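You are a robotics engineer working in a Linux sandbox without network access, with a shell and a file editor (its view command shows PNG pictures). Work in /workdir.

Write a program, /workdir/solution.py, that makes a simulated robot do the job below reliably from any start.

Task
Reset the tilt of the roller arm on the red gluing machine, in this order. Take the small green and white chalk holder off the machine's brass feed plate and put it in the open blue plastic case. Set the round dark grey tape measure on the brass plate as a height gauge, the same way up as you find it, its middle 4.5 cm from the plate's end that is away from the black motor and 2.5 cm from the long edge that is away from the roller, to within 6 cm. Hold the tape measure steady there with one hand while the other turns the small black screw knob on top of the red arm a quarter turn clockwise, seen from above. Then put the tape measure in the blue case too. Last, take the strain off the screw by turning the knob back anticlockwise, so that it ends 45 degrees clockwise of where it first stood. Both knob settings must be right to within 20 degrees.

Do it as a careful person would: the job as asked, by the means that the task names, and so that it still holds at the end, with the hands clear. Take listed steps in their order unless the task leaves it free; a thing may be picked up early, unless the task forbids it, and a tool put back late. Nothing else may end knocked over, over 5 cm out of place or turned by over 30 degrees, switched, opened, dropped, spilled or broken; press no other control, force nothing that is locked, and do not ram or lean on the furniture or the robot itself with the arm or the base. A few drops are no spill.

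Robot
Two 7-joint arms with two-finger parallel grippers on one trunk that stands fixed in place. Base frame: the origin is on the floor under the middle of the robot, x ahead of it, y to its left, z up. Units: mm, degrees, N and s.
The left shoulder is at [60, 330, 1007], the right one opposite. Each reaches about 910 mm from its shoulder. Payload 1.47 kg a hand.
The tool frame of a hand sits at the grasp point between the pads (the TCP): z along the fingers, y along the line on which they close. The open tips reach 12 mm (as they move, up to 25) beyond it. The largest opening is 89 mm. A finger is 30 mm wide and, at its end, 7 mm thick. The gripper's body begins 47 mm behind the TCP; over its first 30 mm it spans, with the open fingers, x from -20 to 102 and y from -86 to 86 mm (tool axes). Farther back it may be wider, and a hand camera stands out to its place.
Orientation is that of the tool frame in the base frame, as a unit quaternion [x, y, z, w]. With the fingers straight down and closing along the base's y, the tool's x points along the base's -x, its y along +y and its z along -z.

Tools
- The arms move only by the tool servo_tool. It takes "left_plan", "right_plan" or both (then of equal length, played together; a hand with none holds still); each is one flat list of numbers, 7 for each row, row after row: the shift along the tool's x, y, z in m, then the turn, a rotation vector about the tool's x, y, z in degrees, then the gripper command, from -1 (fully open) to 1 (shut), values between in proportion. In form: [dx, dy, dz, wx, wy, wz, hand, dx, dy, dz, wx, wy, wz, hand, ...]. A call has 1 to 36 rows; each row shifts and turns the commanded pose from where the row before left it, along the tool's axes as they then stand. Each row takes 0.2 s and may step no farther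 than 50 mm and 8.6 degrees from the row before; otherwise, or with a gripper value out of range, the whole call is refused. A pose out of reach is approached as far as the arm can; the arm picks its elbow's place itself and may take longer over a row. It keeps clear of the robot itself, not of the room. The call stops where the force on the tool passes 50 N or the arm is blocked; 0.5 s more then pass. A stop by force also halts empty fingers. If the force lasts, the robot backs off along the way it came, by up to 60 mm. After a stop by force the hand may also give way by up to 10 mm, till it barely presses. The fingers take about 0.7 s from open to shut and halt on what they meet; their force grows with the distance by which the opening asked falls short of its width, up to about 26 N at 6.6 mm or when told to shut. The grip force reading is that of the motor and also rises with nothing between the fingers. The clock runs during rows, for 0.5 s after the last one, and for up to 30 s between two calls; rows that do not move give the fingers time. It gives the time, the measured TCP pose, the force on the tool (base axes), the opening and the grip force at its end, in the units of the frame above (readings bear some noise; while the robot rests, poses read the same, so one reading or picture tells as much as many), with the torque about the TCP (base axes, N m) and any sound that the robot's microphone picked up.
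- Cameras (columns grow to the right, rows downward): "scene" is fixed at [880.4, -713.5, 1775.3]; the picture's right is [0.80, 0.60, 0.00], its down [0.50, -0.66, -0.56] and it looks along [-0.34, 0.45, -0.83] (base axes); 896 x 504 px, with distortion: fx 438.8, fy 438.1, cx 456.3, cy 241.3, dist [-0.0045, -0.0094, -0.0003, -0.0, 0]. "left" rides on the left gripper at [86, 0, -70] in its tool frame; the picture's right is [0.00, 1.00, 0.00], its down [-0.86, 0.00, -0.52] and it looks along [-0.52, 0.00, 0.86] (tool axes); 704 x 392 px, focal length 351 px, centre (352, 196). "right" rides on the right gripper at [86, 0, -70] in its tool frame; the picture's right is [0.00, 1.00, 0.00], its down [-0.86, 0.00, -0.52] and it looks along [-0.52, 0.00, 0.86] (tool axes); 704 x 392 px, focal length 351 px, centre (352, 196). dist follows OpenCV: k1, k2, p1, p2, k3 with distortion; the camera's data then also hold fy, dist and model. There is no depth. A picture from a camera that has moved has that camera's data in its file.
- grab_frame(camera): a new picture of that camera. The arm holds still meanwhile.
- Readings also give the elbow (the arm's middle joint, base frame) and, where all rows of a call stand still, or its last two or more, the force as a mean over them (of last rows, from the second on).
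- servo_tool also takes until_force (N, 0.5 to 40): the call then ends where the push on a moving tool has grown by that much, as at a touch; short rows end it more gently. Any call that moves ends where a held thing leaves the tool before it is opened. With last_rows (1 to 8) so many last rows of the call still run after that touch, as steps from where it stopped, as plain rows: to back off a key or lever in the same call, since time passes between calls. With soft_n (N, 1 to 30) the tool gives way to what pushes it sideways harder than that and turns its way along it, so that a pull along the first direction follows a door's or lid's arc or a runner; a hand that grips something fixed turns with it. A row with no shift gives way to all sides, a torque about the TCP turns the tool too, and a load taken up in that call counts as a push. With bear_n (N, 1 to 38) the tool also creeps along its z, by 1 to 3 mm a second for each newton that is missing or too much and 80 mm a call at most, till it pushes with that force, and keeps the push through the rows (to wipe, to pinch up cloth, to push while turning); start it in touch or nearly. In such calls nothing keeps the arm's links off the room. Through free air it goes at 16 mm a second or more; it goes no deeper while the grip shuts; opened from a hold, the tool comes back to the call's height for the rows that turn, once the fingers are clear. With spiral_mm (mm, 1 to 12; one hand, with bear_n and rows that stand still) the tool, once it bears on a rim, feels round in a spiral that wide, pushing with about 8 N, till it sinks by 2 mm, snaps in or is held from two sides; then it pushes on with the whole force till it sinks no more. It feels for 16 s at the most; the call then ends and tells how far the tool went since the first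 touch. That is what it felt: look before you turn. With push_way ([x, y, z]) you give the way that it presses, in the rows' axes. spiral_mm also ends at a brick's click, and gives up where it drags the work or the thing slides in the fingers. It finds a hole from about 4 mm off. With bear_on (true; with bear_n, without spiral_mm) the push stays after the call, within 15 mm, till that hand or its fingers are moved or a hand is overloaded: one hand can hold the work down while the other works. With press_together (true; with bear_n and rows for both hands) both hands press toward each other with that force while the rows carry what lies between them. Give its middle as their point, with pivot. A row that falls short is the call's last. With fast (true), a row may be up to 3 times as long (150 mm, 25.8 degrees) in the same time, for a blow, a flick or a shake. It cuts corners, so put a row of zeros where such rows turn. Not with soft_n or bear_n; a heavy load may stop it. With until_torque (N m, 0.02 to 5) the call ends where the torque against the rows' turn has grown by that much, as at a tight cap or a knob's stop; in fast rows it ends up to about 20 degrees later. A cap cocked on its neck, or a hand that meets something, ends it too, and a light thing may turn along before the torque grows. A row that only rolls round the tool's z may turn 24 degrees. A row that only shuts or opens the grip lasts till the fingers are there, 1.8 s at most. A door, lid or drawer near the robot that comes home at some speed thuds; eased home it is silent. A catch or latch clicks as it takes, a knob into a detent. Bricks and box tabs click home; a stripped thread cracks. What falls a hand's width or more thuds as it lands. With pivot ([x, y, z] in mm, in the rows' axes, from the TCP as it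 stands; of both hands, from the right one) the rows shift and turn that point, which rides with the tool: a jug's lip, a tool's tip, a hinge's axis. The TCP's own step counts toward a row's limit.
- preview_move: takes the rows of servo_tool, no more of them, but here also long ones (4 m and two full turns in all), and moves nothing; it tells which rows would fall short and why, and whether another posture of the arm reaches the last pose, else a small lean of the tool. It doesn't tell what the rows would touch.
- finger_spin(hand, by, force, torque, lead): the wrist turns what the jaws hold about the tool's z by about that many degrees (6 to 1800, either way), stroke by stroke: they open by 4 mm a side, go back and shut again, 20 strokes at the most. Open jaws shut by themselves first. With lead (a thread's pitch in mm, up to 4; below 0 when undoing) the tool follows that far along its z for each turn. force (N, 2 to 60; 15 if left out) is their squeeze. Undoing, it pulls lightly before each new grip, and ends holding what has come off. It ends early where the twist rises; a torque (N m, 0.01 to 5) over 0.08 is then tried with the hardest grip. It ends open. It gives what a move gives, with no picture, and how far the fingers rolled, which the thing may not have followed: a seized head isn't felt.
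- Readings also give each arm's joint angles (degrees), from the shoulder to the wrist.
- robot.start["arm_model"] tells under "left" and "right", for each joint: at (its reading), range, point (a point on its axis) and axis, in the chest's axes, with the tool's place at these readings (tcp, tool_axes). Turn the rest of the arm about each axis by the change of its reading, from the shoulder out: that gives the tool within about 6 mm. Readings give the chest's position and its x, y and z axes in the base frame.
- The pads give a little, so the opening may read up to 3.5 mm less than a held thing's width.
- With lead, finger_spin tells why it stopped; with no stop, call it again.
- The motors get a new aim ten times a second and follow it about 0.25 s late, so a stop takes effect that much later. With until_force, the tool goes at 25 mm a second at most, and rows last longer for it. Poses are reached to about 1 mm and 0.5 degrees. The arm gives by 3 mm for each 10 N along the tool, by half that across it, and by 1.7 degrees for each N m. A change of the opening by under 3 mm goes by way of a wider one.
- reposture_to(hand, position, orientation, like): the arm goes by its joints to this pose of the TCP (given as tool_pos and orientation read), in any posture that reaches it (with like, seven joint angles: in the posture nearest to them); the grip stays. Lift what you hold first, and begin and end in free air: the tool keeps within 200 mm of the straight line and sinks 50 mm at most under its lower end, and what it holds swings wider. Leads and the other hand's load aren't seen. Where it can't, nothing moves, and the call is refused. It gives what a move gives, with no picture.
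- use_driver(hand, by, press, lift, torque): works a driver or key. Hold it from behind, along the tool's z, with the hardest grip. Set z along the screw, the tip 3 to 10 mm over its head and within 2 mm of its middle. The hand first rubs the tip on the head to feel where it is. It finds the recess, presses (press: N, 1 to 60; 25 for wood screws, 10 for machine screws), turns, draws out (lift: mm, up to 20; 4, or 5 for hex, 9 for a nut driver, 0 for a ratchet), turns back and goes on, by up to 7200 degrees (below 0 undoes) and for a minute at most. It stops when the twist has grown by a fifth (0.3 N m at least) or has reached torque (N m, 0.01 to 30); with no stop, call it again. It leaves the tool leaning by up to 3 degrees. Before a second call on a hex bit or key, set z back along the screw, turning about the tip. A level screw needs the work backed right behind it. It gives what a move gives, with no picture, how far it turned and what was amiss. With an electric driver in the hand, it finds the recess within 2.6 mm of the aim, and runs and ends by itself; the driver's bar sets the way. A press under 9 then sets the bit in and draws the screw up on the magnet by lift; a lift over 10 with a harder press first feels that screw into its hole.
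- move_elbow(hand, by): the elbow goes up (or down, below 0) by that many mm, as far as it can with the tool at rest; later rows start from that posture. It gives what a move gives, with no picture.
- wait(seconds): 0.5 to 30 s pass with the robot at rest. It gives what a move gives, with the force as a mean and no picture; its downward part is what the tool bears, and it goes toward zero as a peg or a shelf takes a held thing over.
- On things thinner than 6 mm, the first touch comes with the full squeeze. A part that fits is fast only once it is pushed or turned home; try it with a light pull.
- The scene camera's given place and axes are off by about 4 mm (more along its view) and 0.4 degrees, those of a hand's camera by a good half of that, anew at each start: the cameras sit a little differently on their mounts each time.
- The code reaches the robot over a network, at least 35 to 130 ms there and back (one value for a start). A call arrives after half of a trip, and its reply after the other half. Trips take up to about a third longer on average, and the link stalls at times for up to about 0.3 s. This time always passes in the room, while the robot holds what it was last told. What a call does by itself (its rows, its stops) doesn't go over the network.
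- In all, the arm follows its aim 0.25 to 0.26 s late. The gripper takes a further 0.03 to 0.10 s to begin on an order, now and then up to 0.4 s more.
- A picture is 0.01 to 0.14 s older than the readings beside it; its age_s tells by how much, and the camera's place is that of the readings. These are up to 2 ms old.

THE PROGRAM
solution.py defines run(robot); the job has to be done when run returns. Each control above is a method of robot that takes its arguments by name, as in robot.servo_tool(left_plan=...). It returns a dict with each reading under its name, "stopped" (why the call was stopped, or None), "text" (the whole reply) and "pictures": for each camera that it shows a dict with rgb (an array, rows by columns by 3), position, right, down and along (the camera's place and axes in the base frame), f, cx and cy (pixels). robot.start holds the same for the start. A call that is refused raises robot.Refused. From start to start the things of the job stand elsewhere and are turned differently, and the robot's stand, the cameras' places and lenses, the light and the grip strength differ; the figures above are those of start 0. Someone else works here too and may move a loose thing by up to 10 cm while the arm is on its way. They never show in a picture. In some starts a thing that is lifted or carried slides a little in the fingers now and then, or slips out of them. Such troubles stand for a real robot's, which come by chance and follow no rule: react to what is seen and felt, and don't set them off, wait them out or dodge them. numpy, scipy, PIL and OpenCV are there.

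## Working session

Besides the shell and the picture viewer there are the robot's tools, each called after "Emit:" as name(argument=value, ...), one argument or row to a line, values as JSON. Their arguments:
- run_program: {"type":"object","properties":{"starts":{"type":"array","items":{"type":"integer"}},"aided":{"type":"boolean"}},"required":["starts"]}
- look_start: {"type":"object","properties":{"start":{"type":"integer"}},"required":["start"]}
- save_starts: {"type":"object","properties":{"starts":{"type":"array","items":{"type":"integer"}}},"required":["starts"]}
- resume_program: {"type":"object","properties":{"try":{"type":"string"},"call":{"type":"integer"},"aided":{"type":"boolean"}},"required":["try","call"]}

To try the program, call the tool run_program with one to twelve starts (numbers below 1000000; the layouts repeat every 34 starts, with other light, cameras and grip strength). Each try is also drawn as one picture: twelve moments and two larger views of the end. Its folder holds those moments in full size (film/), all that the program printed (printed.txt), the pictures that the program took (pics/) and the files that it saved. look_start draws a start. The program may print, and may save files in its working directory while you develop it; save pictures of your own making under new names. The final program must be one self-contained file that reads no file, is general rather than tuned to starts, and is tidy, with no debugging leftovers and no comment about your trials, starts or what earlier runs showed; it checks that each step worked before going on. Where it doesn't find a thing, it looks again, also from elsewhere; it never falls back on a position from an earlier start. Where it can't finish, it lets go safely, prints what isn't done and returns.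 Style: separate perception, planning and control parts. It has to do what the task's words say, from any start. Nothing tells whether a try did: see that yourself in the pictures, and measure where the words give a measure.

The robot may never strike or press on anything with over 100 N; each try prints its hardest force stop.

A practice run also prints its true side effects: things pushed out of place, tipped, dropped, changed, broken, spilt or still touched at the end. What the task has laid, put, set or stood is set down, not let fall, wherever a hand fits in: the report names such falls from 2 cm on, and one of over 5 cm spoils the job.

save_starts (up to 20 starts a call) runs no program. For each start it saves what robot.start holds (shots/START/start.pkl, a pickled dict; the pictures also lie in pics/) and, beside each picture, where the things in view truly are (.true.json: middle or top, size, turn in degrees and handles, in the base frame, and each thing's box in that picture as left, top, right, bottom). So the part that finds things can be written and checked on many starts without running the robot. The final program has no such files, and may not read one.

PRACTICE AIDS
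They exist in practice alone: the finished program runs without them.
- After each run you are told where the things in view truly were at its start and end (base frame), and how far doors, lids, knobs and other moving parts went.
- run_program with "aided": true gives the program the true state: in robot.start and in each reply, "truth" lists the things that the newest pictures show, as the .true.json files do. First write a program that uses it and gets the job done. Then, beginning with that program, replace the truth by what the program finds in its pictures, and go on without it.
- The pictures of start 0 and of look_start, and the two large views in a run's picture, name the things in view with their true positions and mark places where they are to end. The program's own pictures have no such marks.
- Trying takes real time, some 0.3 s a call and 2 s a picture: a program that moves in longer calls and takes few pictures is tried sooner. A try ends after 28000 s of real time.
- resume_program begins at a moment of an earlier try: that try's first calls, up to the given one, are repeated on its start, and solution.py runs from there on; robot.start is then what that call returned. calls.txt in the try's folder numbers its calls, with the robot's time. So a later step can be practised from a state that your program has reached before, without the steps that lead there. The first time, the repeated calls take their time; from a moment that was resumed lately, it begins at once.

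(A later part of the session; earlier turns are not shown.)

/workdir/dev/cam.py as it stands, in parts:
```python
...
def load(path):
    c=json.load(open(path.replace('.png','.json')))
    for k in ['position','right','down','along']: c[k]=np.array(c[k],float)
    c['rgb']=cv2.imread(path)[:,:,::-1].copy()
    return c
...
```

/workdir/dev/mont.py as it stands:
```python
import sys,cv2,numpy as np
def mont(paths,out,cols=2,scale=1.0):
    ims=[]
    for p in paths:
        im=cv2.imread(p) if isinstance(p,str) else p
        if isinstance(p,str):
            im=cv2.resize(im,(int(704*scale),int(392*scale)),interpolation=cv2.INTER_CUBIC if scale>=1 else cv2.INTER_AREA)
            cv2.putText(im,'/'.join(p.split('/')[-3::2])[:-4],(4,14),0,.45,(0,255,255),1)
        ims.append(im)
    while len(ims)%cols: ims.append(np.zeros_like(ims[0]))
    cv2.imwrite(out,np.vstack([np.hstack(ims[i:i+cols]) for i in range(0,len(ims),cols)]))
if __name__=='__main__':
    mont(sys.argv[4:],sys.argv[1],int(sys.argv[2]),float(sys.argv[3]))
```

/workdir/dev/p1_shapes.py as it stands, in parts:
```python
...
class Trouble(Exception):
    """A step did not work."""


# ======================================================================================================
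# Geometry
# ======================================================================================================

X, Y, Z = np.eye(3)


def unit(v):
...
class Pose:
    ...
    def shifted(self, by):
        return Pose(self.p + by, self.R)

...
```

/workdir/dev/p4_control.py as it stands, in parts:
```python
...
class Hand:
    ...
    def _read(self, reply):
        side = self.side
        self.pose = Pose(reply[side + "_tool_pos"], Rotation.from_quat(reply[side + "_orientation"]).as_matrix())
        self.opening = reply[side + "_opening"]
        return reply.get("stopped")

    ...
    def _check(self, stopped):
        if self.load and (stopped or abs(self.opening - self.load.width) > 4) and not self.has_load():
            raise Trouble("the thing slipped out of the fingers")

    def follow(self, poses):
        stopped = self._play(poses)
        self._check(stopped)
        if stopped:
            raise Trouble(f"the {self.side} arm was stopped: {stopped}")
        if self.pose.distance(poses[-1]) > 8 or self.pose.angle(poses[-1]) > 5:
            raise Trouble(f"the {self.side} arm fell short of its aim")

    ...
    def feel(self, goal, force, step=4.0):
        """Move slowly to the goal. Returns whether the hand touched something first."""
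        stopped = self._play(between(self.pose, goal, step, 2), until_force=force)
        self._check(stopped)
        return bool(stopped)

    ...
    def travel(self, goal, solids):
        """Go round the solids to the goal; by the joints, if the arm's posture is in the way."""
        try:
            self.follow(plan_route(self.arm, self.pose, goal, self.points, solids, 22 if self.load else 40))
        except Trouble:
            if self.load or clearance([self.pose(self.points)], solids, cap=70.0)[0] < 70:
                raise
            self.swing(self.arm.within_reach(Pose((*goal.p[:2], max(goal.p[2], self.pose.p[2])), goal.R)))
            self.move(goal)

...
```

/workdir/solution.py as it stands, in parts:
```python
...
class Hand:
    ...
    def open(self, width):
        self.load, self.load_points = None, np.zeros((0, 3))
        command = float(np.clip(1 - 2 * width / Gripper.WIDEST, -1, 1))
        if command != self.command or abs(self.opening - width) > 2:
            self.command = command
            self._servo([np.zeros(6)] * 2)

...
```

```bash
cd /workdir; cat dev/p5_job.py; cat runs/013_start0/printed.txt; ls runs/013_start0 runs/013_start0/film
```

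```text
# ======================================================================================================
# The job
# ======================================================================================================

class Job:
    # Overviews of the right arm's reach: bearing, and distances of the camera and its target from the shoulder.
    SWEEP = ((-10, 600, 740), (18, 470, 470), (38, 570, 700))
    WIDER_SWEEP = ((-45, 560, 680), (-15, 470, 470), (10, 600, 760), (60, 520, 600))
    # Close views of the machine: camera position in its frame, and which way is up in the picture.
    MACHINE_VIEWS = (((20, -20, 340), 35), ((-30, -50, 340), 95), ((-170, -150, 300), 55), ((0, 90, 340), -10))

    def __init__(self, robot):
        self.robot, self.left, self.right = robot, Hand(robot, "left"), Hand(robot, "right")
        self.scene = None
        self.knob, self.knob_turn = None, 0.0

    def solids(self, without=None):
        if self.scene:
            return self.scene.solids(without)
        return [Box(Pose(), (-2000, 2000), (-2000, 2000), (0, self.right.arm.shoulder[2]))]

    # ---- Looking

    def look_from(self, eye, target, facing=None):
        self.right.travel(plan_look(self.right.arm, eye, target, facing), self.solids())
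        if not self.right.load:
            self.right.open(Gripper.WIDEST)
        return self.right.look()

    def sweep(self, sectors):
        shoulder = self.right.arm.shoulder
        return [self.look_from(shoulder + near * heading(bearing) + 330 * Z, shoulder + far * heading(bearing) - 250 * Z)
                for bearing, near, far in sectors]

    def survey(self):
        """Find the machine, calibrate the right hand's camera on the way, and note the loose things."""
        self.left.swing(self.rest(self.left))
        self.right.swing(self.rest(self.right))
        shoulder, fixed = self.right.arm.shoulder, View(self.robot.start["pictures"]["scene"])
        wide = self.sweep(self.SWEEP)
        rough = find_machine(wide + [fixed], shoulder)
        if not rough:
            wide += self.sweep(self.WIDER_SWEEP)
            rough = find_machine(wide, shoulder)
        if not rough:
            raise Trouble("the machine was not found")
        close = [self.look_from(rough(eye), rough((40, 20, 0)), wrap(rough.yaw + up)) for eye, up in self.MACHINE_VIEWS]
        self.right.mount = calibrate_mount(wide + close)
        for view in wide + close:
            view.remount(self.right.mount)
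        machine = fit_machine(close, rough)
        if machine.score < 0.5:
            raise Trouble("the machine was not made out clearly")
        self.scene = Scene(machine.pose)
        self.note(wide, Case)
        self.note(wide, Tape)
        self.note(close, Chalk, machine.pose.p, 150)

    def note(self, views, shape, middle=None, half=450):
        """Search the pictures for a thing, by default all over the table, and keep its pose."""
        middle = self.right.arm.shoulder + 550 * heading(20) if middle is None else middle
        pose = find(views, shape, self.scene, middle, half)
        if pose:
            self.scene.things[shape] = pose
        return pose

    def look_closely(self, shape):
        """Look at a thing from above where it was last seen; if that fails, from both sides of there."""
        place, machine = self.scene.things[shape].p, self.scene.machine
        away = machine.R @ Y * (1 if machine.local(place)[1] > 50 else -1)
        for side in (45, -90, 130):
            view = self.look_from(place + side * away + (300 if shape is Case else 260) * Z, place)
            if self.note([view], shape, place, 160):
                return view
        return None

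    def locate(self, shape):
        """Find a thing anew. Returns the close picture that shows it."""
        view = shape in self.scene.things and self.look_closely(shape)
        for sectors in (self.SWEEP, self.WIDER_SWEEP):
            if not view:
                self.scene.things.pop(shape, None)
                view = self.note(self.sweep(sectors), shape) and self.look_closely(shape)
        if not view:
            raise Trouble(f"{shape.NAME} was not found")
        print(f"{shape.NAME} is at {np.round(self.scene.things[shape].p, 1)}, turned {self.scene.things[shape].yaw:.0f}")
        return view

    # ---- Picking up and setting down

    def grip(self, shape, grasp, hover):
        """Close the right hand on a thing, after a last look at it from the hover pose."""
        hand, back = self.right, hover.p - grasp.tool.p
        hand.open(grasp.opening)
        hand.travel(hover, self.solids())
        seen = confirm(hand.look(), shape, self.scene.things[shape])
        if not seen:
            raise Trouble(f"{shape.NAME} is no longer where it was seen")
        tool = seen @ grasp.held.inverse()
        hand.settle(tool.shifted(back))
        touched = hand.feel(tool.shifted(back / 5), 4.0) or hand.feel(tool, 4.0, step=2)
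        if touched and hand.pose.distance(tool) > 3.5:
            hand.move(tool.shifted(back))
            raise Trouble(f"the fingers met something on the way to {shape.NAME}")
        if touched:
            hand.move(hand.pose.shifted(1.5 * Z))
        if abs(hand.shut() - grasp.width) > 4:
            hand.open(grasp.opening)
            hand.move(tool.shifted(back))
            raise Trouble(f"the fingers did not get hold of {shape.NAME}")
        self.scene.things[shape] = seen
        hand.take(shape, grasp._replace(held=Pose(grasp.held.p + (1, 0, 1) * -tool.local(hand.pose.p),
                                                  grasp.held.R)))

    def lift(self, shape):
        hand = self.right
        for leg in plan_lift(hand.arm, hand.pose, hand.points, *solids_round(self.scene, shape)):
            hand.move(leg, step=10)

    def set_down(self, shape, tool):
        """Lower the held thing till it rests, let go and draw the hand up."""
        hand, grasp = self.right, self.right.load
        above = hand.pose.p[2] - tool.p[2]
        touched = above > 14 and hand.feel(tool.shifted(12 * Z), 3.0)
        touched = touched or hand.feel(tool.shifted(-12 * Z), 3.0, step=2)
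        if not touched or hand.pose.p[2] > tool.p[2] + 16:
            hand.move(hand.arm.within_reach(tool.shifted(50 * Z)))
            raise Trouble(f"{shape.NAME} did not come to rest where it should")
        thing = hand.pose @ grasp.held
        hand.open(grasp.width + EASE)
        self.scene.things[shape] = upright(thing.p, thing.yaw)
        hand.move(hand.arm.within_reach(hand.pose.shifted(30 * Z), spare=1), step=8)
        hand.move(hand.arm.within_reach(hand.pose.shifted(45 * Z)))

    def drag_chalk(self):
        """Draw the holder out onto free plate with the finger tips. Returns whether there was a way to."""
        hand, plan = self.right, plan_drag(self.right.arm, self.scene)
        if not plan:
            return False
        tool, shift = plan
        hand.shut()
        hand.travel(hand.arm.within_reach(tool.shifted(HOVER * Z)), self.solids())
        if not confirm(hand.look(), Chalk, self.scene.things[Chalk]):
            raise Trouble(f"{Chalk.NAME} is no longer where it was seen")
        hand.move(tool.shifted(45 * Z) if hand.arm.reaches(tool.p + 45 * Z, tool.R) else tool.shifted(30 * Z))
        touched = hand.feel(tool.shifted(10 * Z), 3.0) or hand.feel(tool.shifted(-4 * Z), 3.0, step=2)
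        if touched and hand.pose.distance(tool) < 4:
            hand.slide(shift, 4.0)
            self.scene.things[Chalk] = self.scene.things[Chalk].shifted(shift)
        hand.move(hand.arm.within_reach(hand.pose.shifted(HOVER * Z)))
        return True

    def fetch_chalk(self, plan_spot):
        arm = self.right.arm
        for drags_left in (2, 1, 0):
            plan = plan_pick(arm, self.scene, Chalk, chalk_grasps(arm, self.scene, 4.5, 75), plan_spot)
            if plan or not drags_left or not self.drag_chalk():
                break
            self.locate(Chalk)
        plan = plan or plan_pick(arm, self.scene, Chalk, chalk_grasps(arm, self.scene, 1.5, 45), plan_spot)
        if not plan:
            raise Trouble(f"there is no room for the fingers at {Chalk.NAME}")
        self.grip(Chalk, *plan)

    def fetch_tape(self, plan_spot):
        arm = self.right.arm
        plan = plan_pick(arm, self.scene, Tape, tape_grasps(arm, self.scene), plan_spot)
        if not plan:
            raise Trouble(f"no grasp of {Tape.NAME} leads to its place")
        self.grip(Tape, *plan)

    # ---- The steps

    def is_stowed(self, shape):
        view = self.locate(shape)
        case, thing = self.scene.things.get(Case), self.scene.things[shape]
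        if case and thing.distance(case) < 160 and not confirm(view, Case, case):
            self.locate(Case)
            self.locate(shape)
        return Case in self.scene.things and Case.holds(self.scene.things[Case], shape, self.scene.things[shape])

    def stow(self, shape):
        """Put a thing in the case."""
        hand, things = self.right, self.scene.things

        def plan_spot(grasp):
            return plan_stow(hand.arm, self.scene, shape, grasp, room_left)

        if hand.load or Case not in things or shape is Tape:
            view = self.locate(Case)
            if shape is Tape:
                self.note([view], Chalk, things[Case].p, 160)
        room_left = tape_room(hand.arm, things[Case]) if shape is Chalk else None
        if not hand.load:
            if self.is_stowed(shape):
                return
            (self.fetch_chalk if shape is Chalk else self.fetch_tape)(plan_spot)
            self.lift(shape)
        spot = plan_spot(hand.load)
        if not spot:
            self.put_aside()
            raise Trouble(f"{shape.NAME} does not go into the case as it is held")
        hand.travel(hand.arm.within_reach(spot.tool.shifted(110 * Z)), self.solids(without=shape))
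        seen = confirm(hand.look(), Case, things[Case])
        if not seen:
            raise Trouble(f"{Case.NAME} is no longer where it was seen")
        tool = seen @ things[Case].inverse() @ spot.tool
        things[Case] = seen
        hand.settle(tool.shifted(45 * Z))
        self.set_down(shape, tool)
        if not self.is_stowed(shape):
            raise Trouble(f"{shape.NAME} did not end in the case")

    def on_plate(self):
        x, y, z = self.scene.machine.local(self.scene.things[Tape].p)
        return abs(z - Tape.RISE) < 5 and np.hypot(x - Machine.GAUGE[0], y - Machine.GAUGE[1]) < 50

    def set_gauge(self):
        """Stand the tape measure on the plate."""
        hand = self.right
        stands = [gauge_stand(self.scene.machine, self.left.arm, Machine.GAUGE[0] - out) for out in (0, 10, 20)]

        def plan_spot(grasp):
            return plan_stand(hand.arm, self.scene, grasp, stands)

        if not hand.load:
            self.locate(Tape)
            if self.on_plate():
                return
            self.fetch_tape(plan_spot)
            self.lift(Tape)
        tool = plan_spot(hand.load).tool
        hand.travel(hand.arm.within_reach(tool.shifted(HOVER * Z)), self.solids(without=Tape))
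        hand.settle(hand.arm.within_reach(tool.shifted(35 * Z)))
        self.set_down(Tape, tool)
        self.locate(Tape)
        if not self.on_plate():
            raise Trouble(f"{Tape.NAME} does not stand in its place")

    def offer_gauge(self):
        """Shift the tape measure along the plate, within the allowance, till the left hand can reach it."""
        hand, stand = self.right, plan_gauge(self.scene.machine, self.left.arm)

        def plan_spot(grasp):
            return plan_stand(hand.arm, self.scene, grasp, [stand])

        for shifts_left in (2, 1, 0):
            tape = self.scene.things[Tape]
            x, y, _ = stand.local(tape.p)
            if self.on_plate() and abs(x) < 3 and abs(y) < 4 and abs(wrap(tape.yaw - stand.yaw, 180)) < 4:
                return
            if not shifts_left:
                raise Trouble(f"{Tape.NAME} does not stand where the left hand can take it")
            self.fetch_tape(plan_spot)
            tool = plan_spot(hand.load).tool
            hand.move(hand.pose.shifted(6 * Z), step=4)
            hand.settle(tool.shifted(6 * Z))
            self.set_down(Tape, tool)
            self.locate(Tape)

    def hold_gauge(self):
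        """Pinch the standing tape measure with the left hand."""
        hand, tape = self.left, self.scene.things[Tape]
        tool, _ = plan_pinch(hand.arm, tape)
        back = -unit(tool.R[:, 2] * (1, 1, 0))
        hand.travel(tool.shifted(90 * back + 30 * Z), self.solids())
        hand.open(54)
        hand.settle(tool.shifted(35 * back))
        if hand.feel(tool.shifted(4 * back), 3.0) or hand.feel(tool, 3.0, step=1) or abs(hand.shut() - 32) > 3:
            self.release_gauge()
            raise Trouble(f"the left hand did not get hold of {Tape.NAME}")
        hand.take(Tape, Grasp(tool, 54, 32.0, tool.inverse() @ tape, 0))

    def release_gauge(self):
        hand = self.left
        hand.open(54)
        hand.move(hand.pose.shifted(-45 * unit(hand.pose.R[:, 2] * (1, 1, 0))), step=6)
        hand.travel(self.rest(hand), self.solids())

    def read_knob(self, expected):
        """Look at the knob and add up how far it has turned clockwise; its lobes repeat, so `expected` decides."""
        rough = self.knob or self.scene.machine @ Pose(Machine.KNOB)
        for side in (-12, -50, 25):
            view = self.look_from(rough.p + side * heading(self.right.arm.bearing(rough.p)) + 205 * Z, rough.p)
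            seen = fit_knob(view, rough)
            if seen:
                if self.knob:
                    self.knob_turn += expected + wrap(self.knob.yaw - seen.yaw - expected, Knob.PERIOD)
                self.knob = seen
                return
        raise Trouble("the knob was not made out")

    def set_knob(self, setting, steadied=False):
        """Turn the knob, stroke by stroke, to so many degrees clockwise of where it first stood."""
        hand = self.right
        for _ in range(8):
            rest = setting - self.knob_turn
            print(f"the knob stands at {self.knob_turn:.1f} degrees")
            if abs(rest) < 5:
                return
            if steadied and not self.left.has_load():
                raise Trouble(f"the left hand lost {Tape.NAME}")
            angle = rest / np.ceil(abs(rest) / 32)
            poses = plan_stroke(hand.arm, self.knob, angle)
            hand.open(64)
            hand.travel(poses[0].shifted(HOVER * Z), self.solids())
            hand.settle(poses[0].shifted(40 * Z))
            try:
                if hand.feel(poses[0], 5.0) or abs(hand.shut() - Knob.WIDTH) > 6:
                    raise Trouble("the fingers did not get hold of the knob")
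                hand.follow(poses[1:])
            finally:
                hand.open(64)
                hand.move(hand.arm.within_reach(hand.pose.shifted(HOVER * Z)), step=12)
                self.read_knob(0.6 * angle)
        raise Trouble("the knob does not follow the hand")

    def gauged_turn(self):
        """The quarter turn, with the left hand on the tape measure throughout."""
        if plan_pinch(self.left.arm, plan_gauge(self.scene.machine, self.left.arm))[1] < 4:
            raise Trouble(f"the left arm is too short to hold {Tape.NAME} on the plate")
        if not self.left.load:
            if self.gauge_in_doubt:
                self.set_gauge()
            self.gauge_in_doubt = True
            self.offer_gauge()
            self.read_knob(0)
            self.hold_gauge()
        self.set_knob(90, steadied=True)
        self.release_gauge()

    gauge_in_doubt = False

    def ease_knob(self):
        self.read_knob(0)
        self.set_knob(45)

    # ---- Running it

    @staticmethod
    def rest(hand):
        """A pose high above everything, in front of the hand's own shoulder."""
        bearing = 35 if hand.side == "left" else -5
        return Pose(hand.arm.shoulder + 380 * heading(bearing) + 190 * Z, tool_axes(bearing, 20))

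    def put_aside(self):
        """Set the held thing down on a free patch of the table."""
        raise Trouble("no free patch")

    def clear_hands(self):
        for hand in (self.left, self.right):
            try:
                if hand.load:
                    self.release_gauge() if hand is self.left else self.put_aside()
                hand.travel(self.rest(hand), self.solids())
                hand.open(Gripper.WIDEST)
            except Trouble as trouble:
                print(f"the {hand.side} hand is not back at rest: {trouble}")

    def run(self):
        steps = [("find the machine", self.survey),
                 ("put the chalk holder in the case", lambda: self.stow(Chalk)),
                 ("set the tape measure on the plate", self.set_gauge),
                 ("hold the tape measure and turn the knob a quarter turn clockwise", self.gauged_turn),
                 ("put the tape measure in the case", lambda: self.stow(Tape)),
                 ("turn the knob back to 45 degrees", self.ease_knob)]
        while steps and self.attempt(*steps[0]):
            steps.pop(0)
        self.clear_hands()
        print("Not done: " + "; ".join(name for name, _ in steps) if steps else "The job is done.")

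    @staticmethod
    def attempt(name, step, tries=5):
        for _ in range(tries):
            try:
                step()
                print(f"Done: {name}")
                return True
            except Trouble as trouble:
                print(f"Trouble: {trouble}")
        return False


def run(robot):
    Job(robot).run()
Done: find the machine
the chalk holder is at [ 793.5 -418.6  886.6], turned -23
the chalk holder is at [ 783.3 -429.   886.6], turned -23
the chalk holder is at [692.1  27.8 725.6], turned 34
Done: put the chalk holder in the case
the tape measure is at [ 412.4 -162.6  753.6], turned 173
the tape measure is at [ 738.8 -394.   914.6], turned 133
Done: set the tape measure on the plate
Trouble: the fingers met something on the way to the tape measure
the tape measure is at [ 738.6 -394.1  914.6], turned 133
Trouble: the fingers met something on the way to the tape measure
the tape measure is at [ 738.3 -394.2  914.6], turned 134
the tape measure is at [ 718.2 -375.3  914.6], turned 133
the tape measure is at [ 710.8 -367.1  914.6], turned 133
the knob stands at 0.0 degrees
the knob stands at 29.2 degrees
the knob stands at 61.4 degrees
the knob stands at 89.0 degrees
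Done: hold the tape measure and turn the knob a quarter turn clockwise
the blue case is at [685.1  54.8 724.1], turned 44
the tape measure is at [ 710.9 -368.   914.6], turned 133
the tape measure is at [670.6  62.7 757.6], turned -146
Done: put the tape measure in the case
the knob stands at 88.9 degrees
the knob stands at 66.9 degrees
the knob stands at 44.2 degrees
Done: turn the knob back to 45 degrees
The job is done.
runs/013_start0:
calls.txt
film
film.png
pics
printed.txt
solution.py

runs/013_start0/film:
00_0s.png
01_28s.png
02_56s.png
03_83s.png
04_102s.png
05_131s.png
06_157s.png
07_199s.png
08_234s.png
09_291s.png
10_342s.png
11_415s.png
```

View /workdir/runs/013_start0/film.png

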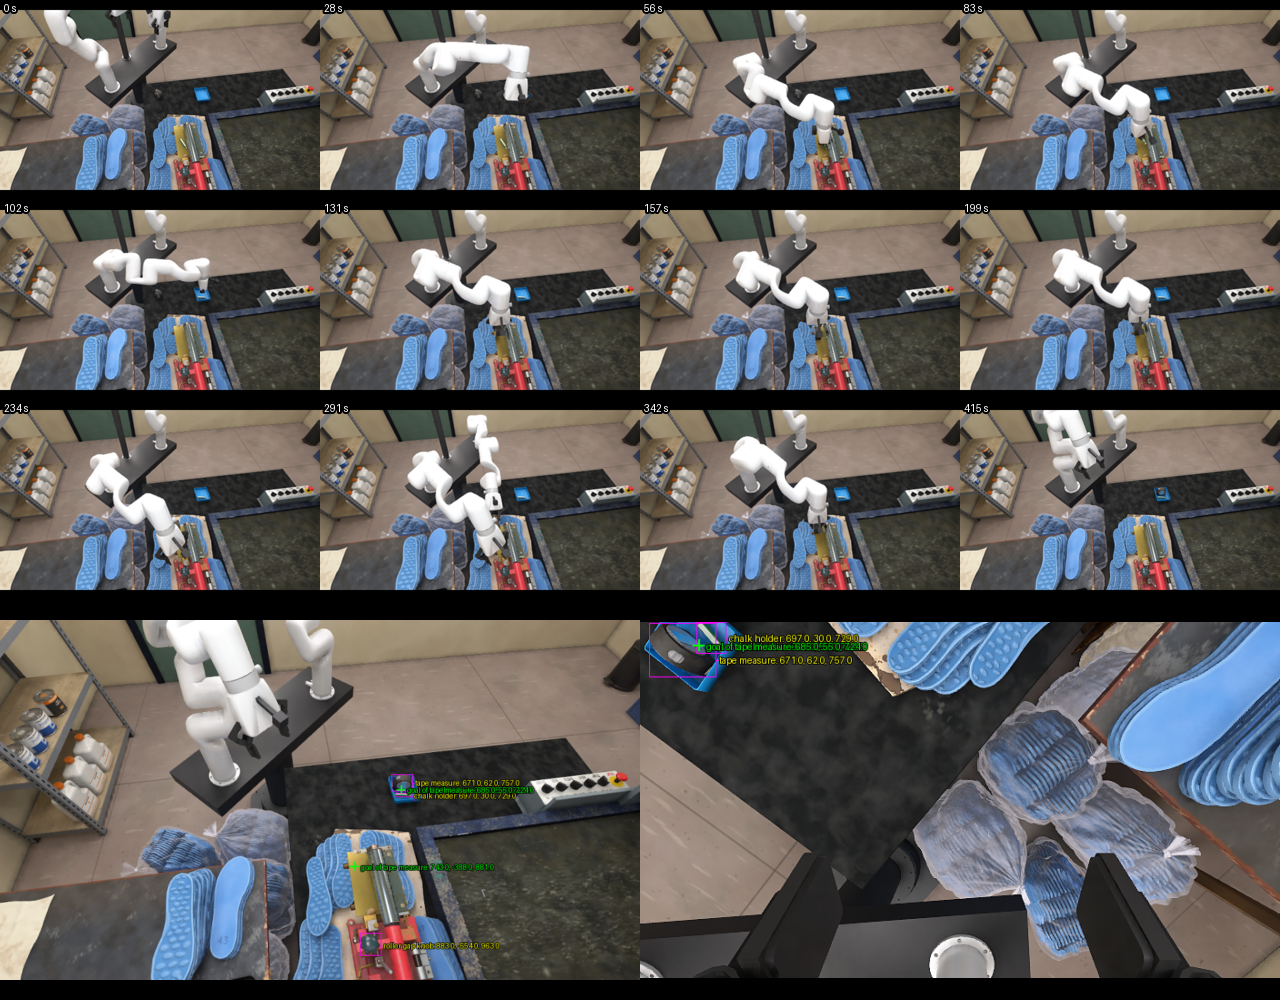

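```bash
cd /workdir; sed -n 1,12p runs/013_start0/calls.txt | cut -c1-300; echo ...; sed -n 75,150p runs/013_start0/calls.txt | cut -c1-260
```

```text
1 3.5 s reposture_to
2 6.9 s reposture_to
3 8.6 s servo_tool
4 8.7 s grab_frame
5 10.9 s servo_tool
6 10.9 s grab_frame
7 13.5 s servo_tool
8 13.5 s grab_frame
9 18.4 s servo_tool
10 18.4 s grab_frame
11 21.8 s servo_tool
12 21.8 s grab_frame
...
75 140.8 s servo_tool
76 142.0 s servo_tool
77 144.1 s servo_tool
78 145.5 s servo_tool
79 145.5 s grab_frame
80 148.7 s servo_tool
81 151.0 s servo_tool
82 151.0 s grab_frame
83 152.0 s servo_tool
84 152.7 s servo_tool
85 153.5 s servo_tool
86 155.9 s servo_tool
87 156.9 s servo_tool
88 159.9 s servo_tool
89 162.0 s servo_tool
90 162.1 s grab_frame
91 165.1 s servo_tool
92 167.5 s servo_tool
93 167.5 s grab_frame
94 168.5 s servo_tool
95 171.1 s servo_tool
96 172.0 s servo_tool
97 174.3 s servo_tool
98 175.6 s servo_tool
99 175.7 s grab_frame
100 178.9 s servo_tool
101 181.1 s servo_tool
102 181.1 s grab_frame
103 182.0 s servo_tool
104 185.2 s servo_tool
105 187.2 s servo_tool
106 188.6 s servo_tool
107 189.5 s servo_tool
108 191.6 s servo_tool
109 192.4 s servo_tool
110 193.1 s servo_tool
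111 194.2 s servo_tool
112 195.4 s wait
113 197.3 s servo_tool
114 198.6 s servo_tool
115 199.9 s servo_tool
116 202.1 s servo_tool
117 203.4 s servo_tool
118 203.5 s grab_frame
119 206.5 s servo_tool
120 208.6 s servo_tool
121 208.7 s grab_frame
122 209.6 s servo_tool
123 210.3 s servo_tool
124 211.1 s servo_tool
125 214.2 s servo_tool
126 216.2 s servo_tool
127 217.7 s servo_tool
128 218.7 s servo_tool
129 219.6 s servo_tool
130 220.4 s servo_tool
131 221.2 s servo_tool
132 222.9 s servo_tool
133 223.9 s wait
134 225.1 s servo_tool
135 226.4 s servo_tool
136 227.6 s servo_tool
137 229.9 s servo_tool
138 231.3 s servo_tool
139 231.3 s grab_frame
140 234.4 s servo_tool
141 234.4 s grab_frame
142 240.4 s servo_tool
143 241.7 s servo_tool
144 243.7 s servo_tool
145 244.4 s servo_tool
146 245.3 s servo_tool
147 247.5 s servo_tool
148 248.8 s servo_tool
149 250.4 s servo_tool
150 251.4 s wait
```

```bash
cd /workdir; cat dev/build.sh; cat > dev/x_trace.py <<'EOF'


class _Traced:
    def __init__(self, robot):
        self._r, self.start, self.Refused = robot, robot.start, robot.Refused
        self._f, self._n, self._pic = open("trace.txt", "w"), 0, 0

    def __getattr__(self, name):
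        import inspect
        call = getattr(self._r, name)

        def traced(**kw):
            self._n += 1
            stack = [f.function for f in inspect.stack(0)[1:12] if not f.function.startswith(("_", "<")) and f.function not in ("run", "attempt")]
            head = f"{self._n} {'<'.join(stack[:5])} {name} "
            side = kw.get("hand") or kw.get("camera") or ("left" if "left_plan" in kw else "right")
            if side + "_plan" in kw:
                rows = np.reshape(kw[side + "_plan"], (-1, 7))
                head += f"{side[0].upper()} n={len(rows)} d={np.round(1000 * rows[:, :3].sum(0), 1)} g={rows[-1, 6]:.2f} " + " ".join(f"{k}={v}" for k, v in kw.items() if k in ("until_force", "bear_n"))
            try:
                r = call(**kw)
            except Exception as e:
                self._f.write(head + f" REFUSED {e}\n"); self._f.flush()
                raise
            if side + "_tool_pos" in r:
                head += f" | t={r['time']} p={r[side + '_tool_pos']} F={r[side + '_wrist_force']} o={r[side + '_opening']}"
                if name == "wait":
                    head += f" Lo={r['left_opening']} LF={r['left_wrist_force']}"
            if r.get("stopped"):
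                head += f" STOP {r['stopped']}"
            for line in r.get("text", "").splitlines():
                if "sound" in line or "hear" in line or "short" in line:
                    head += " ## " + line
            if r.get("truth") and name == "grab_frame":
                head += " TRUTH " + str(r["truth"])[:0]
                for t in (r["truth"] if isinstance(r["truth"], list) else sum(r["truth"].values(), [])):
                    head += f" [{t.get('name', '')[:5]} {t.get('middle') or t.get('top')} {t.get('turn')}]"
            self._f.write(head + "\n"); self._f.flush()
            return r
        return traced


_run = run


def run(robot):
    _run(_Traced(robot))
EOF
cat > dev/dbuild.sh <<'EOF'
cd /workdir && sh dev/build.sh && cat dev/x_trace.py >> solution.py
EOF
ls runs/013_start0/pics | head -8; python3 -c "
import json;print(json.dumps(json.load(open('shots/0/pics/000_scene.true.json')))[:900])"
```

```text
cd /workdir; cat dev/p1_shapes.py dev/p2_perception.py dev/p3_planning.py dev/p4_control.py dev/p5_job.py > solution.py 2>/dev/null
000_left.json
000_left.png
000_right.json
000_right.png
000_scene.json
000_scene.png
005_right.json
005_right.png
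{"time_s": 0.0, "things": [{"name": "chalk holder", "centre": [798.0, -420.0, 887.0], "size": [65.0, 12.0, 11.0], "yaw": -22.0, "tilt": 0, "foot_top_z": [881.0, 892.0], "box": [503, 359, 525, 389]}, {"name": "blue case", "top": [685.0, 55.0, 724.0], "size": [96.0, 113.0], "yaw": 44.0}, {"name": "tape measure", "centre": [412.0, -163.0, 753.0], "size": [72.0, 32.0, 67.0], "yaw": 173.0, "tilt": 1, "foot_top_z": [720.0, 787.0], "box": [431, 222, 456, 251]}, {"name": "brass feed plate", "top": [779.0, -416.0, 881.0], "size": [60.0, 170.0], "yaw": -135.0}, {"name": "roller gap knob", "centre": [883.0, -554.0, 963.0], "handles": [[883.0, -554.0, 966.0]], "moves": "turns", "axis": [0.0, 0.0, -1.0], "pivot": [883.0, -554.0, 960.0], "now": -0.0, "shut_open": [-180.0, 540.0], "box": [503, 438, 532, 469]}]}
```

```bash
cd /workdir; python3 - <<'EOF'
s=open('dev/x_trace.py').read()
a=s.index('            if r.get("truth") and'); b=s.index('            self._f.write(head + "\\n")')
s=s[:a]+'''            if r.get("truth") and name == "grab_frame":
                tr = r["truth"]
                tr = tr.get("things", tr) if isinstance(tr, dict) else tr
                for t in tr:
                    if isinstance(t, dict) and not t["name"].startswith("brass"):
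                        head += f" [{t['name'][:5]} " + (f"{t['now']}]" if "now" in t else f"{t.get('centre') or t.get('top')} y{t.get('yaw')} t{t.get('tilt')}]")
'''+s[b:]
open('dev/x_trace.py','w').write(s)
EOF
grep -n "truth" dev/e6.py dev/e4.py | head -5; sh dev/dbuild.sh
```

```text
dev/e6.py:18:    T={t['name']:t for t in robot.start['truth']}; log=[]
dev/e6.py:21:        for t in r['truth']: T[t['name']]=t
```

Emit:
run_program(
  starts=[0],
  aided=true,
)

```text
start 0: the program crashed; ended at 99 s after 48 calls; force stops 0; side effects: blue case is still touched; picture: runs/014_start0/film.png
truly, at the start (base frame, mm): chalk holder middle [798.0, -420.0, 887.0], turned -22.0 degrees; blue case top [685.0, 55.0, 724.0], turned 44.0 degrees; tape measure middle [412.0, -163.0, 753.0], turned 173.0 degrees; brass feed plate top [779.0, -416.0, 881.0], turned -135.0 degrees; roller gap knob middle [883.0, -554.0, 963.0], turned to -0.0 degrees (shut -180.0, open 540.0)
truly, at the end (base frame, mm): chalk holder middle [718.0, -40.0, 725.0], turned 8.0 degrees; blue case top [685.0, 54.0, 724.0], turned 44.0 degrees; tape measure middle [412.0, -163.0, 753.0], turned 173.0 degrees; brass feed plate top [779.0, -416.0, 881.0], turned -135.0 degrees; roller gap knob middle [883.0, -554.0, 963.0], turned to -0.0 degrees (shut -180.0, open 540.0); blue plastic case middle [685.0, 54.0, 733.0], turned 44.0 degrees; size 41 right insole middle [785.0, -286.0, 753.0]; size 41 right insole middle [804.0, -281.0, 751.0]; size 41 right insole middle [769.0, -293.0, 754.0]; size 41 right insole middle [822.0, -274.0, 747.0]; size 41 right insole middle [841.0, -268.0, 740.0]; size 41 right insole middle [761.0, -307.0, 756.0]; size 41 left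 insole middle [691.0, -371.0, 752.0]; size 41 left insole middle [676.0, -385.0, 750.0]; size 41 left insole middle [666.0, -404.0, 744.0]; glue roller middle [820.0, -387.0, 859.0], turned to 0.0 degrees (shut 0.0, open 360.0)
truly, parts that move: roller gap knob turns from -180 (shut) to 540 (open) degrees: -0 at the start, -0 to -0 on the way, -0 at the end; pressure roller turns from 0 (shut) to 360 (open) degrees: 0 at the start, 0 to 0 on the way, 0 at the end; glue roller turns from 0 (shut) to 360 (open) degrees: 0 at the start, 0 to 0 on the way, 0 at the end; glue valve turns from 65 (shut) to 0 (open) degrees: 65 at the start, 65 to 65 on the way, 65 at the end; gap screw slides from -3 (shut) to 7 (open) mm: -0 at the start, -0 to -0 on the way, -0 at the end; pressure arm turns from 0 (shut) to 14 (open) degrees: -0 at the start, -0 to -0 on the way, -0 at the end
Done: find the machine
the chalk holder is at [ 793.8 -418.4  887. ], turned -23
the chalk holder is at [ 803.1 -447.   887. ], turned -23
Traceback (most recent call last):
  File "solution.py", line 1547, in run
    _run(_Traced(robot))
    ~~~~^^^^^^^^^^^^^^^^
  File "solution.py", line 1498, in run
    Job(robot).run()
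    ~~~~~~~~~~~~~~^^
  File "solution.py", line 1480, in run
    while steps and self.attempt(*steps[0]):
                    ~~~~~~~~~~~~^^^^^^^^^^^
  File "solution.py", line 1489, in attempt
    step()
    ~~~~^^
  File "solution.py", line 1475, in <lambda>
    ("put the chalk holder in the case", lambda: self.stow(Chalk)),
                                                 ~~~~~~~~~^^^^^^^
  File "solution.py", line 1323, in stow
    self.set_down(shape, tool)
    ~~~~~~~~~~~~~^^^^^^^^^^^^^
  File "solution.py", line 1242, in set_down
    thing = hand.pose @ grasp.held
                        ^^^^^^^^^^
AttributeError: 'NoneType' object has no attribute 'held'
```

```bash
cd /workdir; sed -n 15,50p runs/014_start0/trace.txt | cut -c1-330
```

```text
15 follow<travel<look_from<survey servo_tool R n=14 d=[ 116.8 -125.7   78. ] g=-1.00  | t=28.2 p=[738.0, -318.3, 1158.8] F=[-0.6, 0.3, 0.5] o=88.8
16 look<look_from<survey grab_frame  [chalk [798.0, -420.0, 887.0] y-22.0 t0] [blue  [685.0, 55.0, 724.0] y44.0 tNone] [tape  [412.0, -163.0, 753.0] y173.0 t1] [rolle -0.0] [press 0.0] [glue  0.0] [gap s -0.0] [glue  65.0] [press -0.0] [size  [761.0, -307.0, 756.0] yNone tNone] [size  [769.0, -293.0, 754.0] yNone tNone] [size  [
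17 follow<travel<look_from<look_closely<locate servo_tool R n=9 d=[-12.7 101.1 122. ] g=-1.00  | t=42.6 p=[722.1, -429.8, 1045.2] F=[0.2, -0.6, 0.3] o=88.8
18 look<look_from<look_closely<locate<is_stowed grab_frame  [chalk [798.0, -420.0, 887.0] y-22.0 t0] [blue  [685.0, 55.0, 724.0] y44.0 tNone] [tape  [412.0, -163.0, 753.0] y173.0 t1] [rolle -0.0] [press 0.0] [glue  0.0] [glue  65.0] [press -0.0] [size  [671.0, -491.0, 756.0] yNone tNone] [size  [691.0, -371.0, 752.0] yNone tNone
19 shut<drag_chalk<fetch_chalk<stow servo_tool R n=3 d=[0. 0. 0.] g=1.00  | t=46.6 p=[722.1, -429.6, 1045.2] F=[-1.0, -0.2, -0.1] o=0.2
20 follow<travel<drag_chalk<fetch_chalk<stow servo_tool R n=8 d=[36.4  1.9 79.7] g=1.00  | t=48.8 p=[783.9, -425.0, 983.6] F=[-0.2, 1.5, -0.2] o=0.2
21 look<drag_chalk<fetch_chalk<stow grab_frame  [chalk [798.0, -420.0, 887.0] y-22.0 t0] [blue  [685.0, 55.0, 724.0] y44.0 tNone] [tape  [412.0, -163.0, 753.0] y173.0 t1] [rolle -0.0] [press 0.0] [glue  0.0] [gap s -0.0] [glue  65.0] [press -0.0] [size  [691.0, -371.0, 752.0] yNone tNone] [size  [761.0, -307.0, 756.0] yNone tNon
22 follow<move<drag_chalk<fetch_chalk<stow servo_tool R n=2 d=[-0.1 -4.1 20.4] g=1.00  | t=49.9 p=[783.6, -429.1, 963.0] F=[-1.3, 0.1, 0.9] o=0.2
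23 feel<drag_chalk<fetch_chalk<stow servo_tool R n=9 d=[  2.6 -10.9  33.5] g=1.00 until_force=3.0 | t=52.3 p=[785.1, -425.0, 926.8] F=[-0.6, -0.3, 0.3] o=0.2
24 feel<drag_chalk<fetch_chalk<stow servo_tool R n=7 d=[-1.1 -2.9 12.7] g=1.00 until_force=3.0 | t=54.2 p=[785.9, -426.2, 916.7] F=[0.1, 0.5, 3.2] o=0.2
25 follow<move<drag_chalk<fetch_chalk<stow servo_tool R n=4 d=[ -0.1  17.  -62.7] g=1.00  | t=55.6 p=[784.6, -426.2, 979.5] F=[0.9, -0.8, 0.9] o=0.2
26 follow<travel<look_from<look_closely<locate servo_tool R n=8 d=[-39.3  -2.2 -79.9] g=1.00  | t=57.8 p=[722.4, -430.6, 1042.0] F=[0.3, -0.3, -0.3] o=0.2
27 open<look_from<look_closely<locate<fetch_chalk servo_tool R n=2 d=[0. 0. 0.] g=-1.00  | t=59.3 p=[722.4, -431.7, 1043.5] F=[0.0, 0.5, -0.6] o=88.7
28 look<look_from<look_closely<locate<fetch_chalk grab_frame  [chalk [807.0, -449.0, 887.0] y-23.0 t0] [blue  [685.0, 55.0, 724.0] y44.0 tNone] [tape  [412.0, -163.0, 753.0] y173.0 t1] [rolle -0.0] [press 0.0] [glue  0.0] [glue  65.0] [press -0.0] [size  [671.0, -491.0, 756.0] yNone tNone] [size  [691.0, -371.0, 752.0] yNone tNo
29 open<grip<fetch_chalk<stow servo_tool R n=2 d=[0. 0. 0.] g=0.42  | t=63.9 p=[722.4, -431.7, 1043.5] F=[-0.4, 0.1, 0.1] o=25.4
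30 follow<travel<grip<fetch_chalk<stow servo_tool R n=4 d=[25.2 -0.9 84.4] g=0.42  | t=65.4 p=[777.8, -436.4, 974.9] F=[-0.4, 0.3, -0.1] o=25.4
31 look<grip<fetch_chalk<stow grab_frame  [chalk [807.0, -449.0, 887.0] y-23.0 t0] [blue  [685.0, 55.0, 724.0] y44.0 tNone] [tape  [412.0, -163.0, 753.0] y173.0 t1] [rolle -0.0] [press 0.0] [glue  0.0] [glue  65.0] [press -0.0] [size  [691.0, -371.0, 752.0] yNone tNone] [size  [671.0, -491.0, 756.0] yNone tNone] [size  [676.0, -
32 follow<move<settle<grip<fetch_chalk servo_tool R n=1 d=[-0.8  0.2  0.5] g=0.42  | t=66.3 p=[777.4, -436.5, 975.0] F=[0.3, 0.4, -0.3] o=25.4
33 follow<move<settle<grip<fetch_chalk servo_tool R n=1 d=[-0.5 -0.1  0.7] g=0.42  | t=67.0 p=[777.4, -435.9, 973.9] F=[-0.3, 0.6, 0.3] o=25.4
34 follow<move<settle<grip<fetch_chalk servo_tool R n=1 d=[-0.1  0.5 -0.3] g=0.42  | t=67.9 p=[777.1, -436.8, 974.6] F=[0.3, -0.3, 1.0] o=25.4
35 feel<grip<fetch_chalk<stow servo_tool R n=14 d=[-0.3 -0.4 52.3] g=0.42 until_force=4.0 | t=71.3 p=[785.1, -440.2, 922.4] F=[-0.4, -0.9, 0.9] o=25.4
36 feel<grip<fetch_chalk<stow servo_tool R n=7 d=[ 0.2 -0.5 12.4] g=0.42 until_force=4.0 | t=73.3 p=[787.5, -439.7, 909.9] F=[-0.6, 0.4, 0.1] o=25.4
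37 shut<grip<fetch_chalk<stow servo_tool R n=3 d=[0. 0. 0.] g=1.00  | t=74.6 p=[787.5, -439.8, 910.3] F=[0.1, -0.1, -0.2] o=12.1
38 follow<move<lift<stow servo_tool R n=2 d=[  2.6   0.  -14.8] g=1.00  | t=75.6 p=[788.0, -441.3, 926.1] F=[0.6, -0.3, -0.6] o=12.1
39 follow<move<lift<stow servo_tool R n=7 d=[ -0.3   1.6 -65.3] g=1.00  | t=77.6 p=[776.6, -437.1, 988.7] F=[1.1, 0.9, -0.1] o=12.1
40 follow<travel<stow servo_tool R n=32 d=[ -72.8 -439.1  114.4] g=1.00  | t=83.9 p=[683.2, 19.7, 1015.7] F=[-0.2, 0.4, -0.7] o=0.0 STOP stopped in row 26 (right hand): the held thing left the tool; the commanded pose is now the measured one ## heard: thud
41 has_load<follow<travel<stow wait  | t=85.0 p=[683.6, 19.3, 1014.5] F=[-0.3, 0.4, -0.5] o=0.0 Lo=88.5 LF=[-0.4, -0.3, -0.3]
42 swing<travel<stow reposture_to  | t=89.3 p=[684.3, 22.4, 1013.8] F=[-0.6, 0.6, 0.9] o=0.0
43 follow<move<travel<stow servo_tool R n=8 d=[-25.2  -0.  148.4] g=1.00  | t=91.5 p=[686.3, 22.6, 864.7] F=[-0.9, -0.6, 0.0] o=0.0
44 look<stow grab_frame  [chalk [718.0, -40.0, 725.0] y8.0 t0] [blue  [685.0, 55.0, 724.0] y44.0 tNone] [tape  [412.0, -163.0, 753.0] y173.0 t1] [rolle -0.0] [blue  [685.0, 55.0, 733.0] y44.0 t0] [size  [785.0, -286.0, 753.0] yNone tNone] [size  [769.0, -293.0, 754.0] yNone tNone] [size  [804.0, -281.0, 751.0] yNone tNone] [size
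45 follow<move<settle<stow servo_tool R n=7 d=[-13.8  -0.2  65. ] g=1.00  | t=93.6 p=[682.9, 21.9, 796.7] F=[-0.4, -1.1, 0.5] o=0.0
46 follow<move<settle<stow servo_tool R n=1 d=[ 1.2  1.  -1.4] g=1.00  | t=94.4 p=[684.4, 21.5, 798.1] F=[-0.3, 0.1, 0.7] o=0.0
47 feel<set_down<stow servo_tool R n=9 d=[-5.8 -0.3 32.3] g=1.00 until_force=3.0 | t=96.7 p=[684.4, 21.6, 766.0] F=[0.0, 0.3, -0.5] o=0.0
48 feel<set_down<stow servo_tool R n=13 d=[-4.4 -0.  24.3] g=1.00 until_force=3.0 | t=99.3 p=[684.3, 21.3, 750.5] F=[0.5, -0.4, 0.1] o=0.0 STOP stopped in row 10 (right hand): the force on the tool changed by as much as was asked; the commanded pose now lies on the row's line, as far along as the tool got
```

```bash
cd /workdir; ls runs/014_start0/pics | grep png | tr '\n' ' '; python3 dev/mont.py dev/m0.png 2 1 runs/014_start0/pics/02[18]_right.png runs/014_start0/pics/031_right.png runs/014_start0/pics/044_right.png
```

```text
000_left.png 000_right.png 000_scene.png 005_right.png 007_right.png 010_right.png 013_right.png 015_right.png 018_right.png 020_right.png 023_right.png 027_right.png 036_right.png 040_right.png 057_right.png [ WARN:0@0.023] global loadsave.cpp:275 findDecoder imread_('runs/014_start0/pics/02[18]_right.png'): can't open/read file: check file path/integrity
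Traceback (most recent call last):
  File "/workdir/dev/mont.py", line 13, in <module>
    mont(sys.argv[4:],sys.argv[1],int(sys.argv[2]),float(sys.argv[3]))
    ~~~~^^^^^^^^^^^^^^^^^^^^^^^^^^^^^^^^^^^^^^^^^^^^^^^^^^^^^^^^^^^^^^
  File "/workdir/dev/mont.py", line 7, in mont
    im=cv2.resize(im,(int(704*scale),int(392*scale)),interpolation=cv2.INTER_CUBIC if scale>=1 else cv2.INTER_AREA)
cv2.error: OpenCV(4.12.0) /io/opencv/modules/imgproc/src/resize.cpp:4208: error: (-215:Assertion failed) !ssize.empty() in function 'resize'
```

```bash
cd /workdir; P=runs/014_start0/pics; python3 dev/mont.py dev/m0.png 2 1 $P/023_right.png $P/027_right.png $P/036_right.png $P/057_right.png
```

```text
(no output)
```

View /workdir/dev/m0.png

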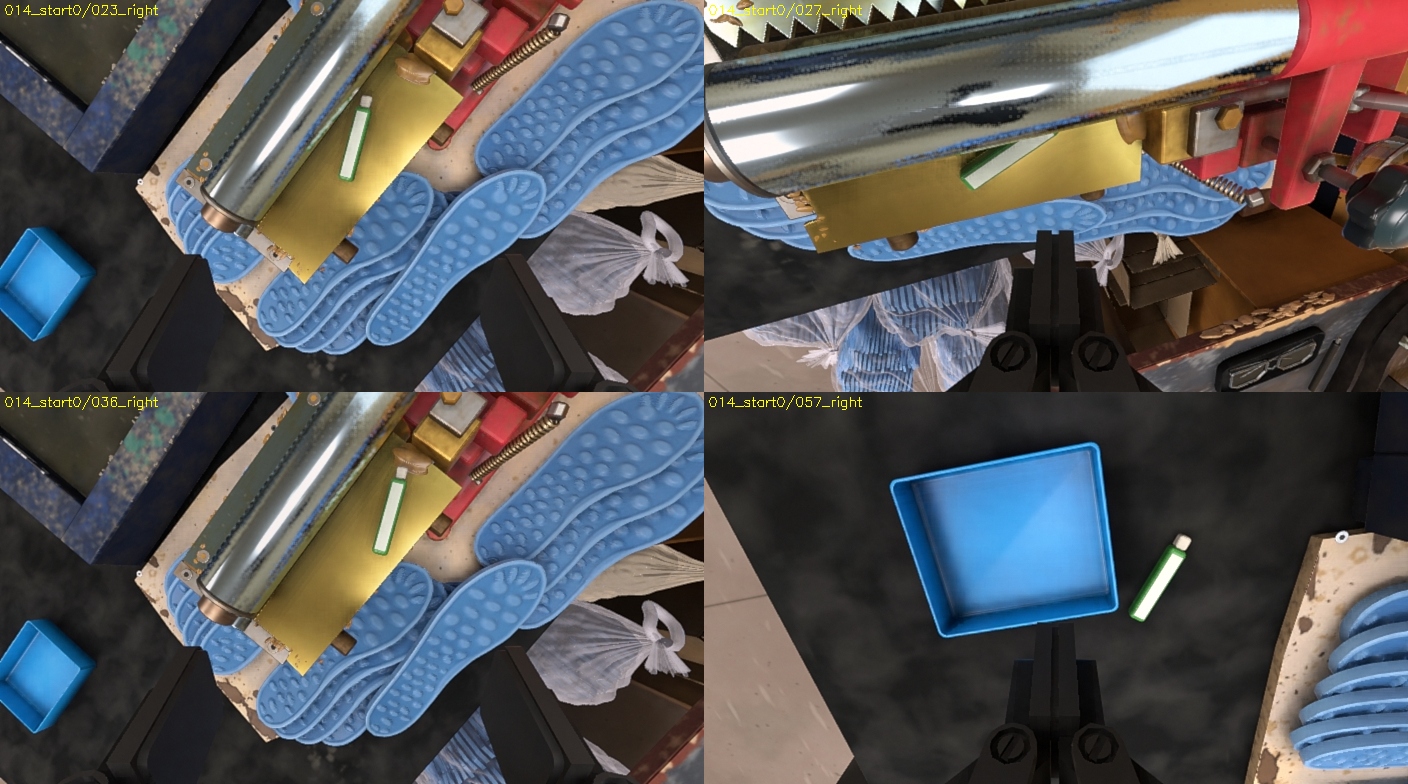

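```bash
cd /workdir; python3 - <<'EOF'
import re
def sub(f,a,b,n=1):
    s=open(f).read(); assert s.count(a)>=1,(f,a); open(f,'w').write(s.replace(a,b) if n==0 else s.replace(a,b,n))
sub('dev/p1_shapes.py','''    """A step did not work."""
''','''    """A step did not work."""


class Slip(Trouble):
    """A held thing has left the fingers."""


class Shortfall(Trouble):
    """An arm did not get as far as it was told."""
''')
f='dev/p4_control.py'
sub(f,'raise Trouble("the thing slipped out of the fingers")','raise Slip("the thing slipped out of the fingers")')
sub(f,'raise Trouble(f"the {self.side} arm fell short of its aim")','raise Shortfall(f"the {self.side} arm fell short of its aim")')
sub(f,'''        except Trouble:
            if self.load or''','''        except Shortfall:
            if self.load or''')
sub(f,'''        self.opening = reply[side + "_opening"]
''','''        self.opening, self.force = reply[side + "_opening"], np.array(reply[side + "_wrist_force"])
''')
sub('dev/p5_job.py','hand.feel(tool.shifted(-4 * Z), 3.0, step=2)','hand.feel(tool.shifted(-7 * Z), 3.0, step=2)')
sub('dev/x_trace.py','not t["name"].startswith("brass")','t["name"].startswith(("chalk", "tape", "blue case", "roller gap"))')
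EOF
sh dev/dbuild.sh
```

```text
(no output)
```

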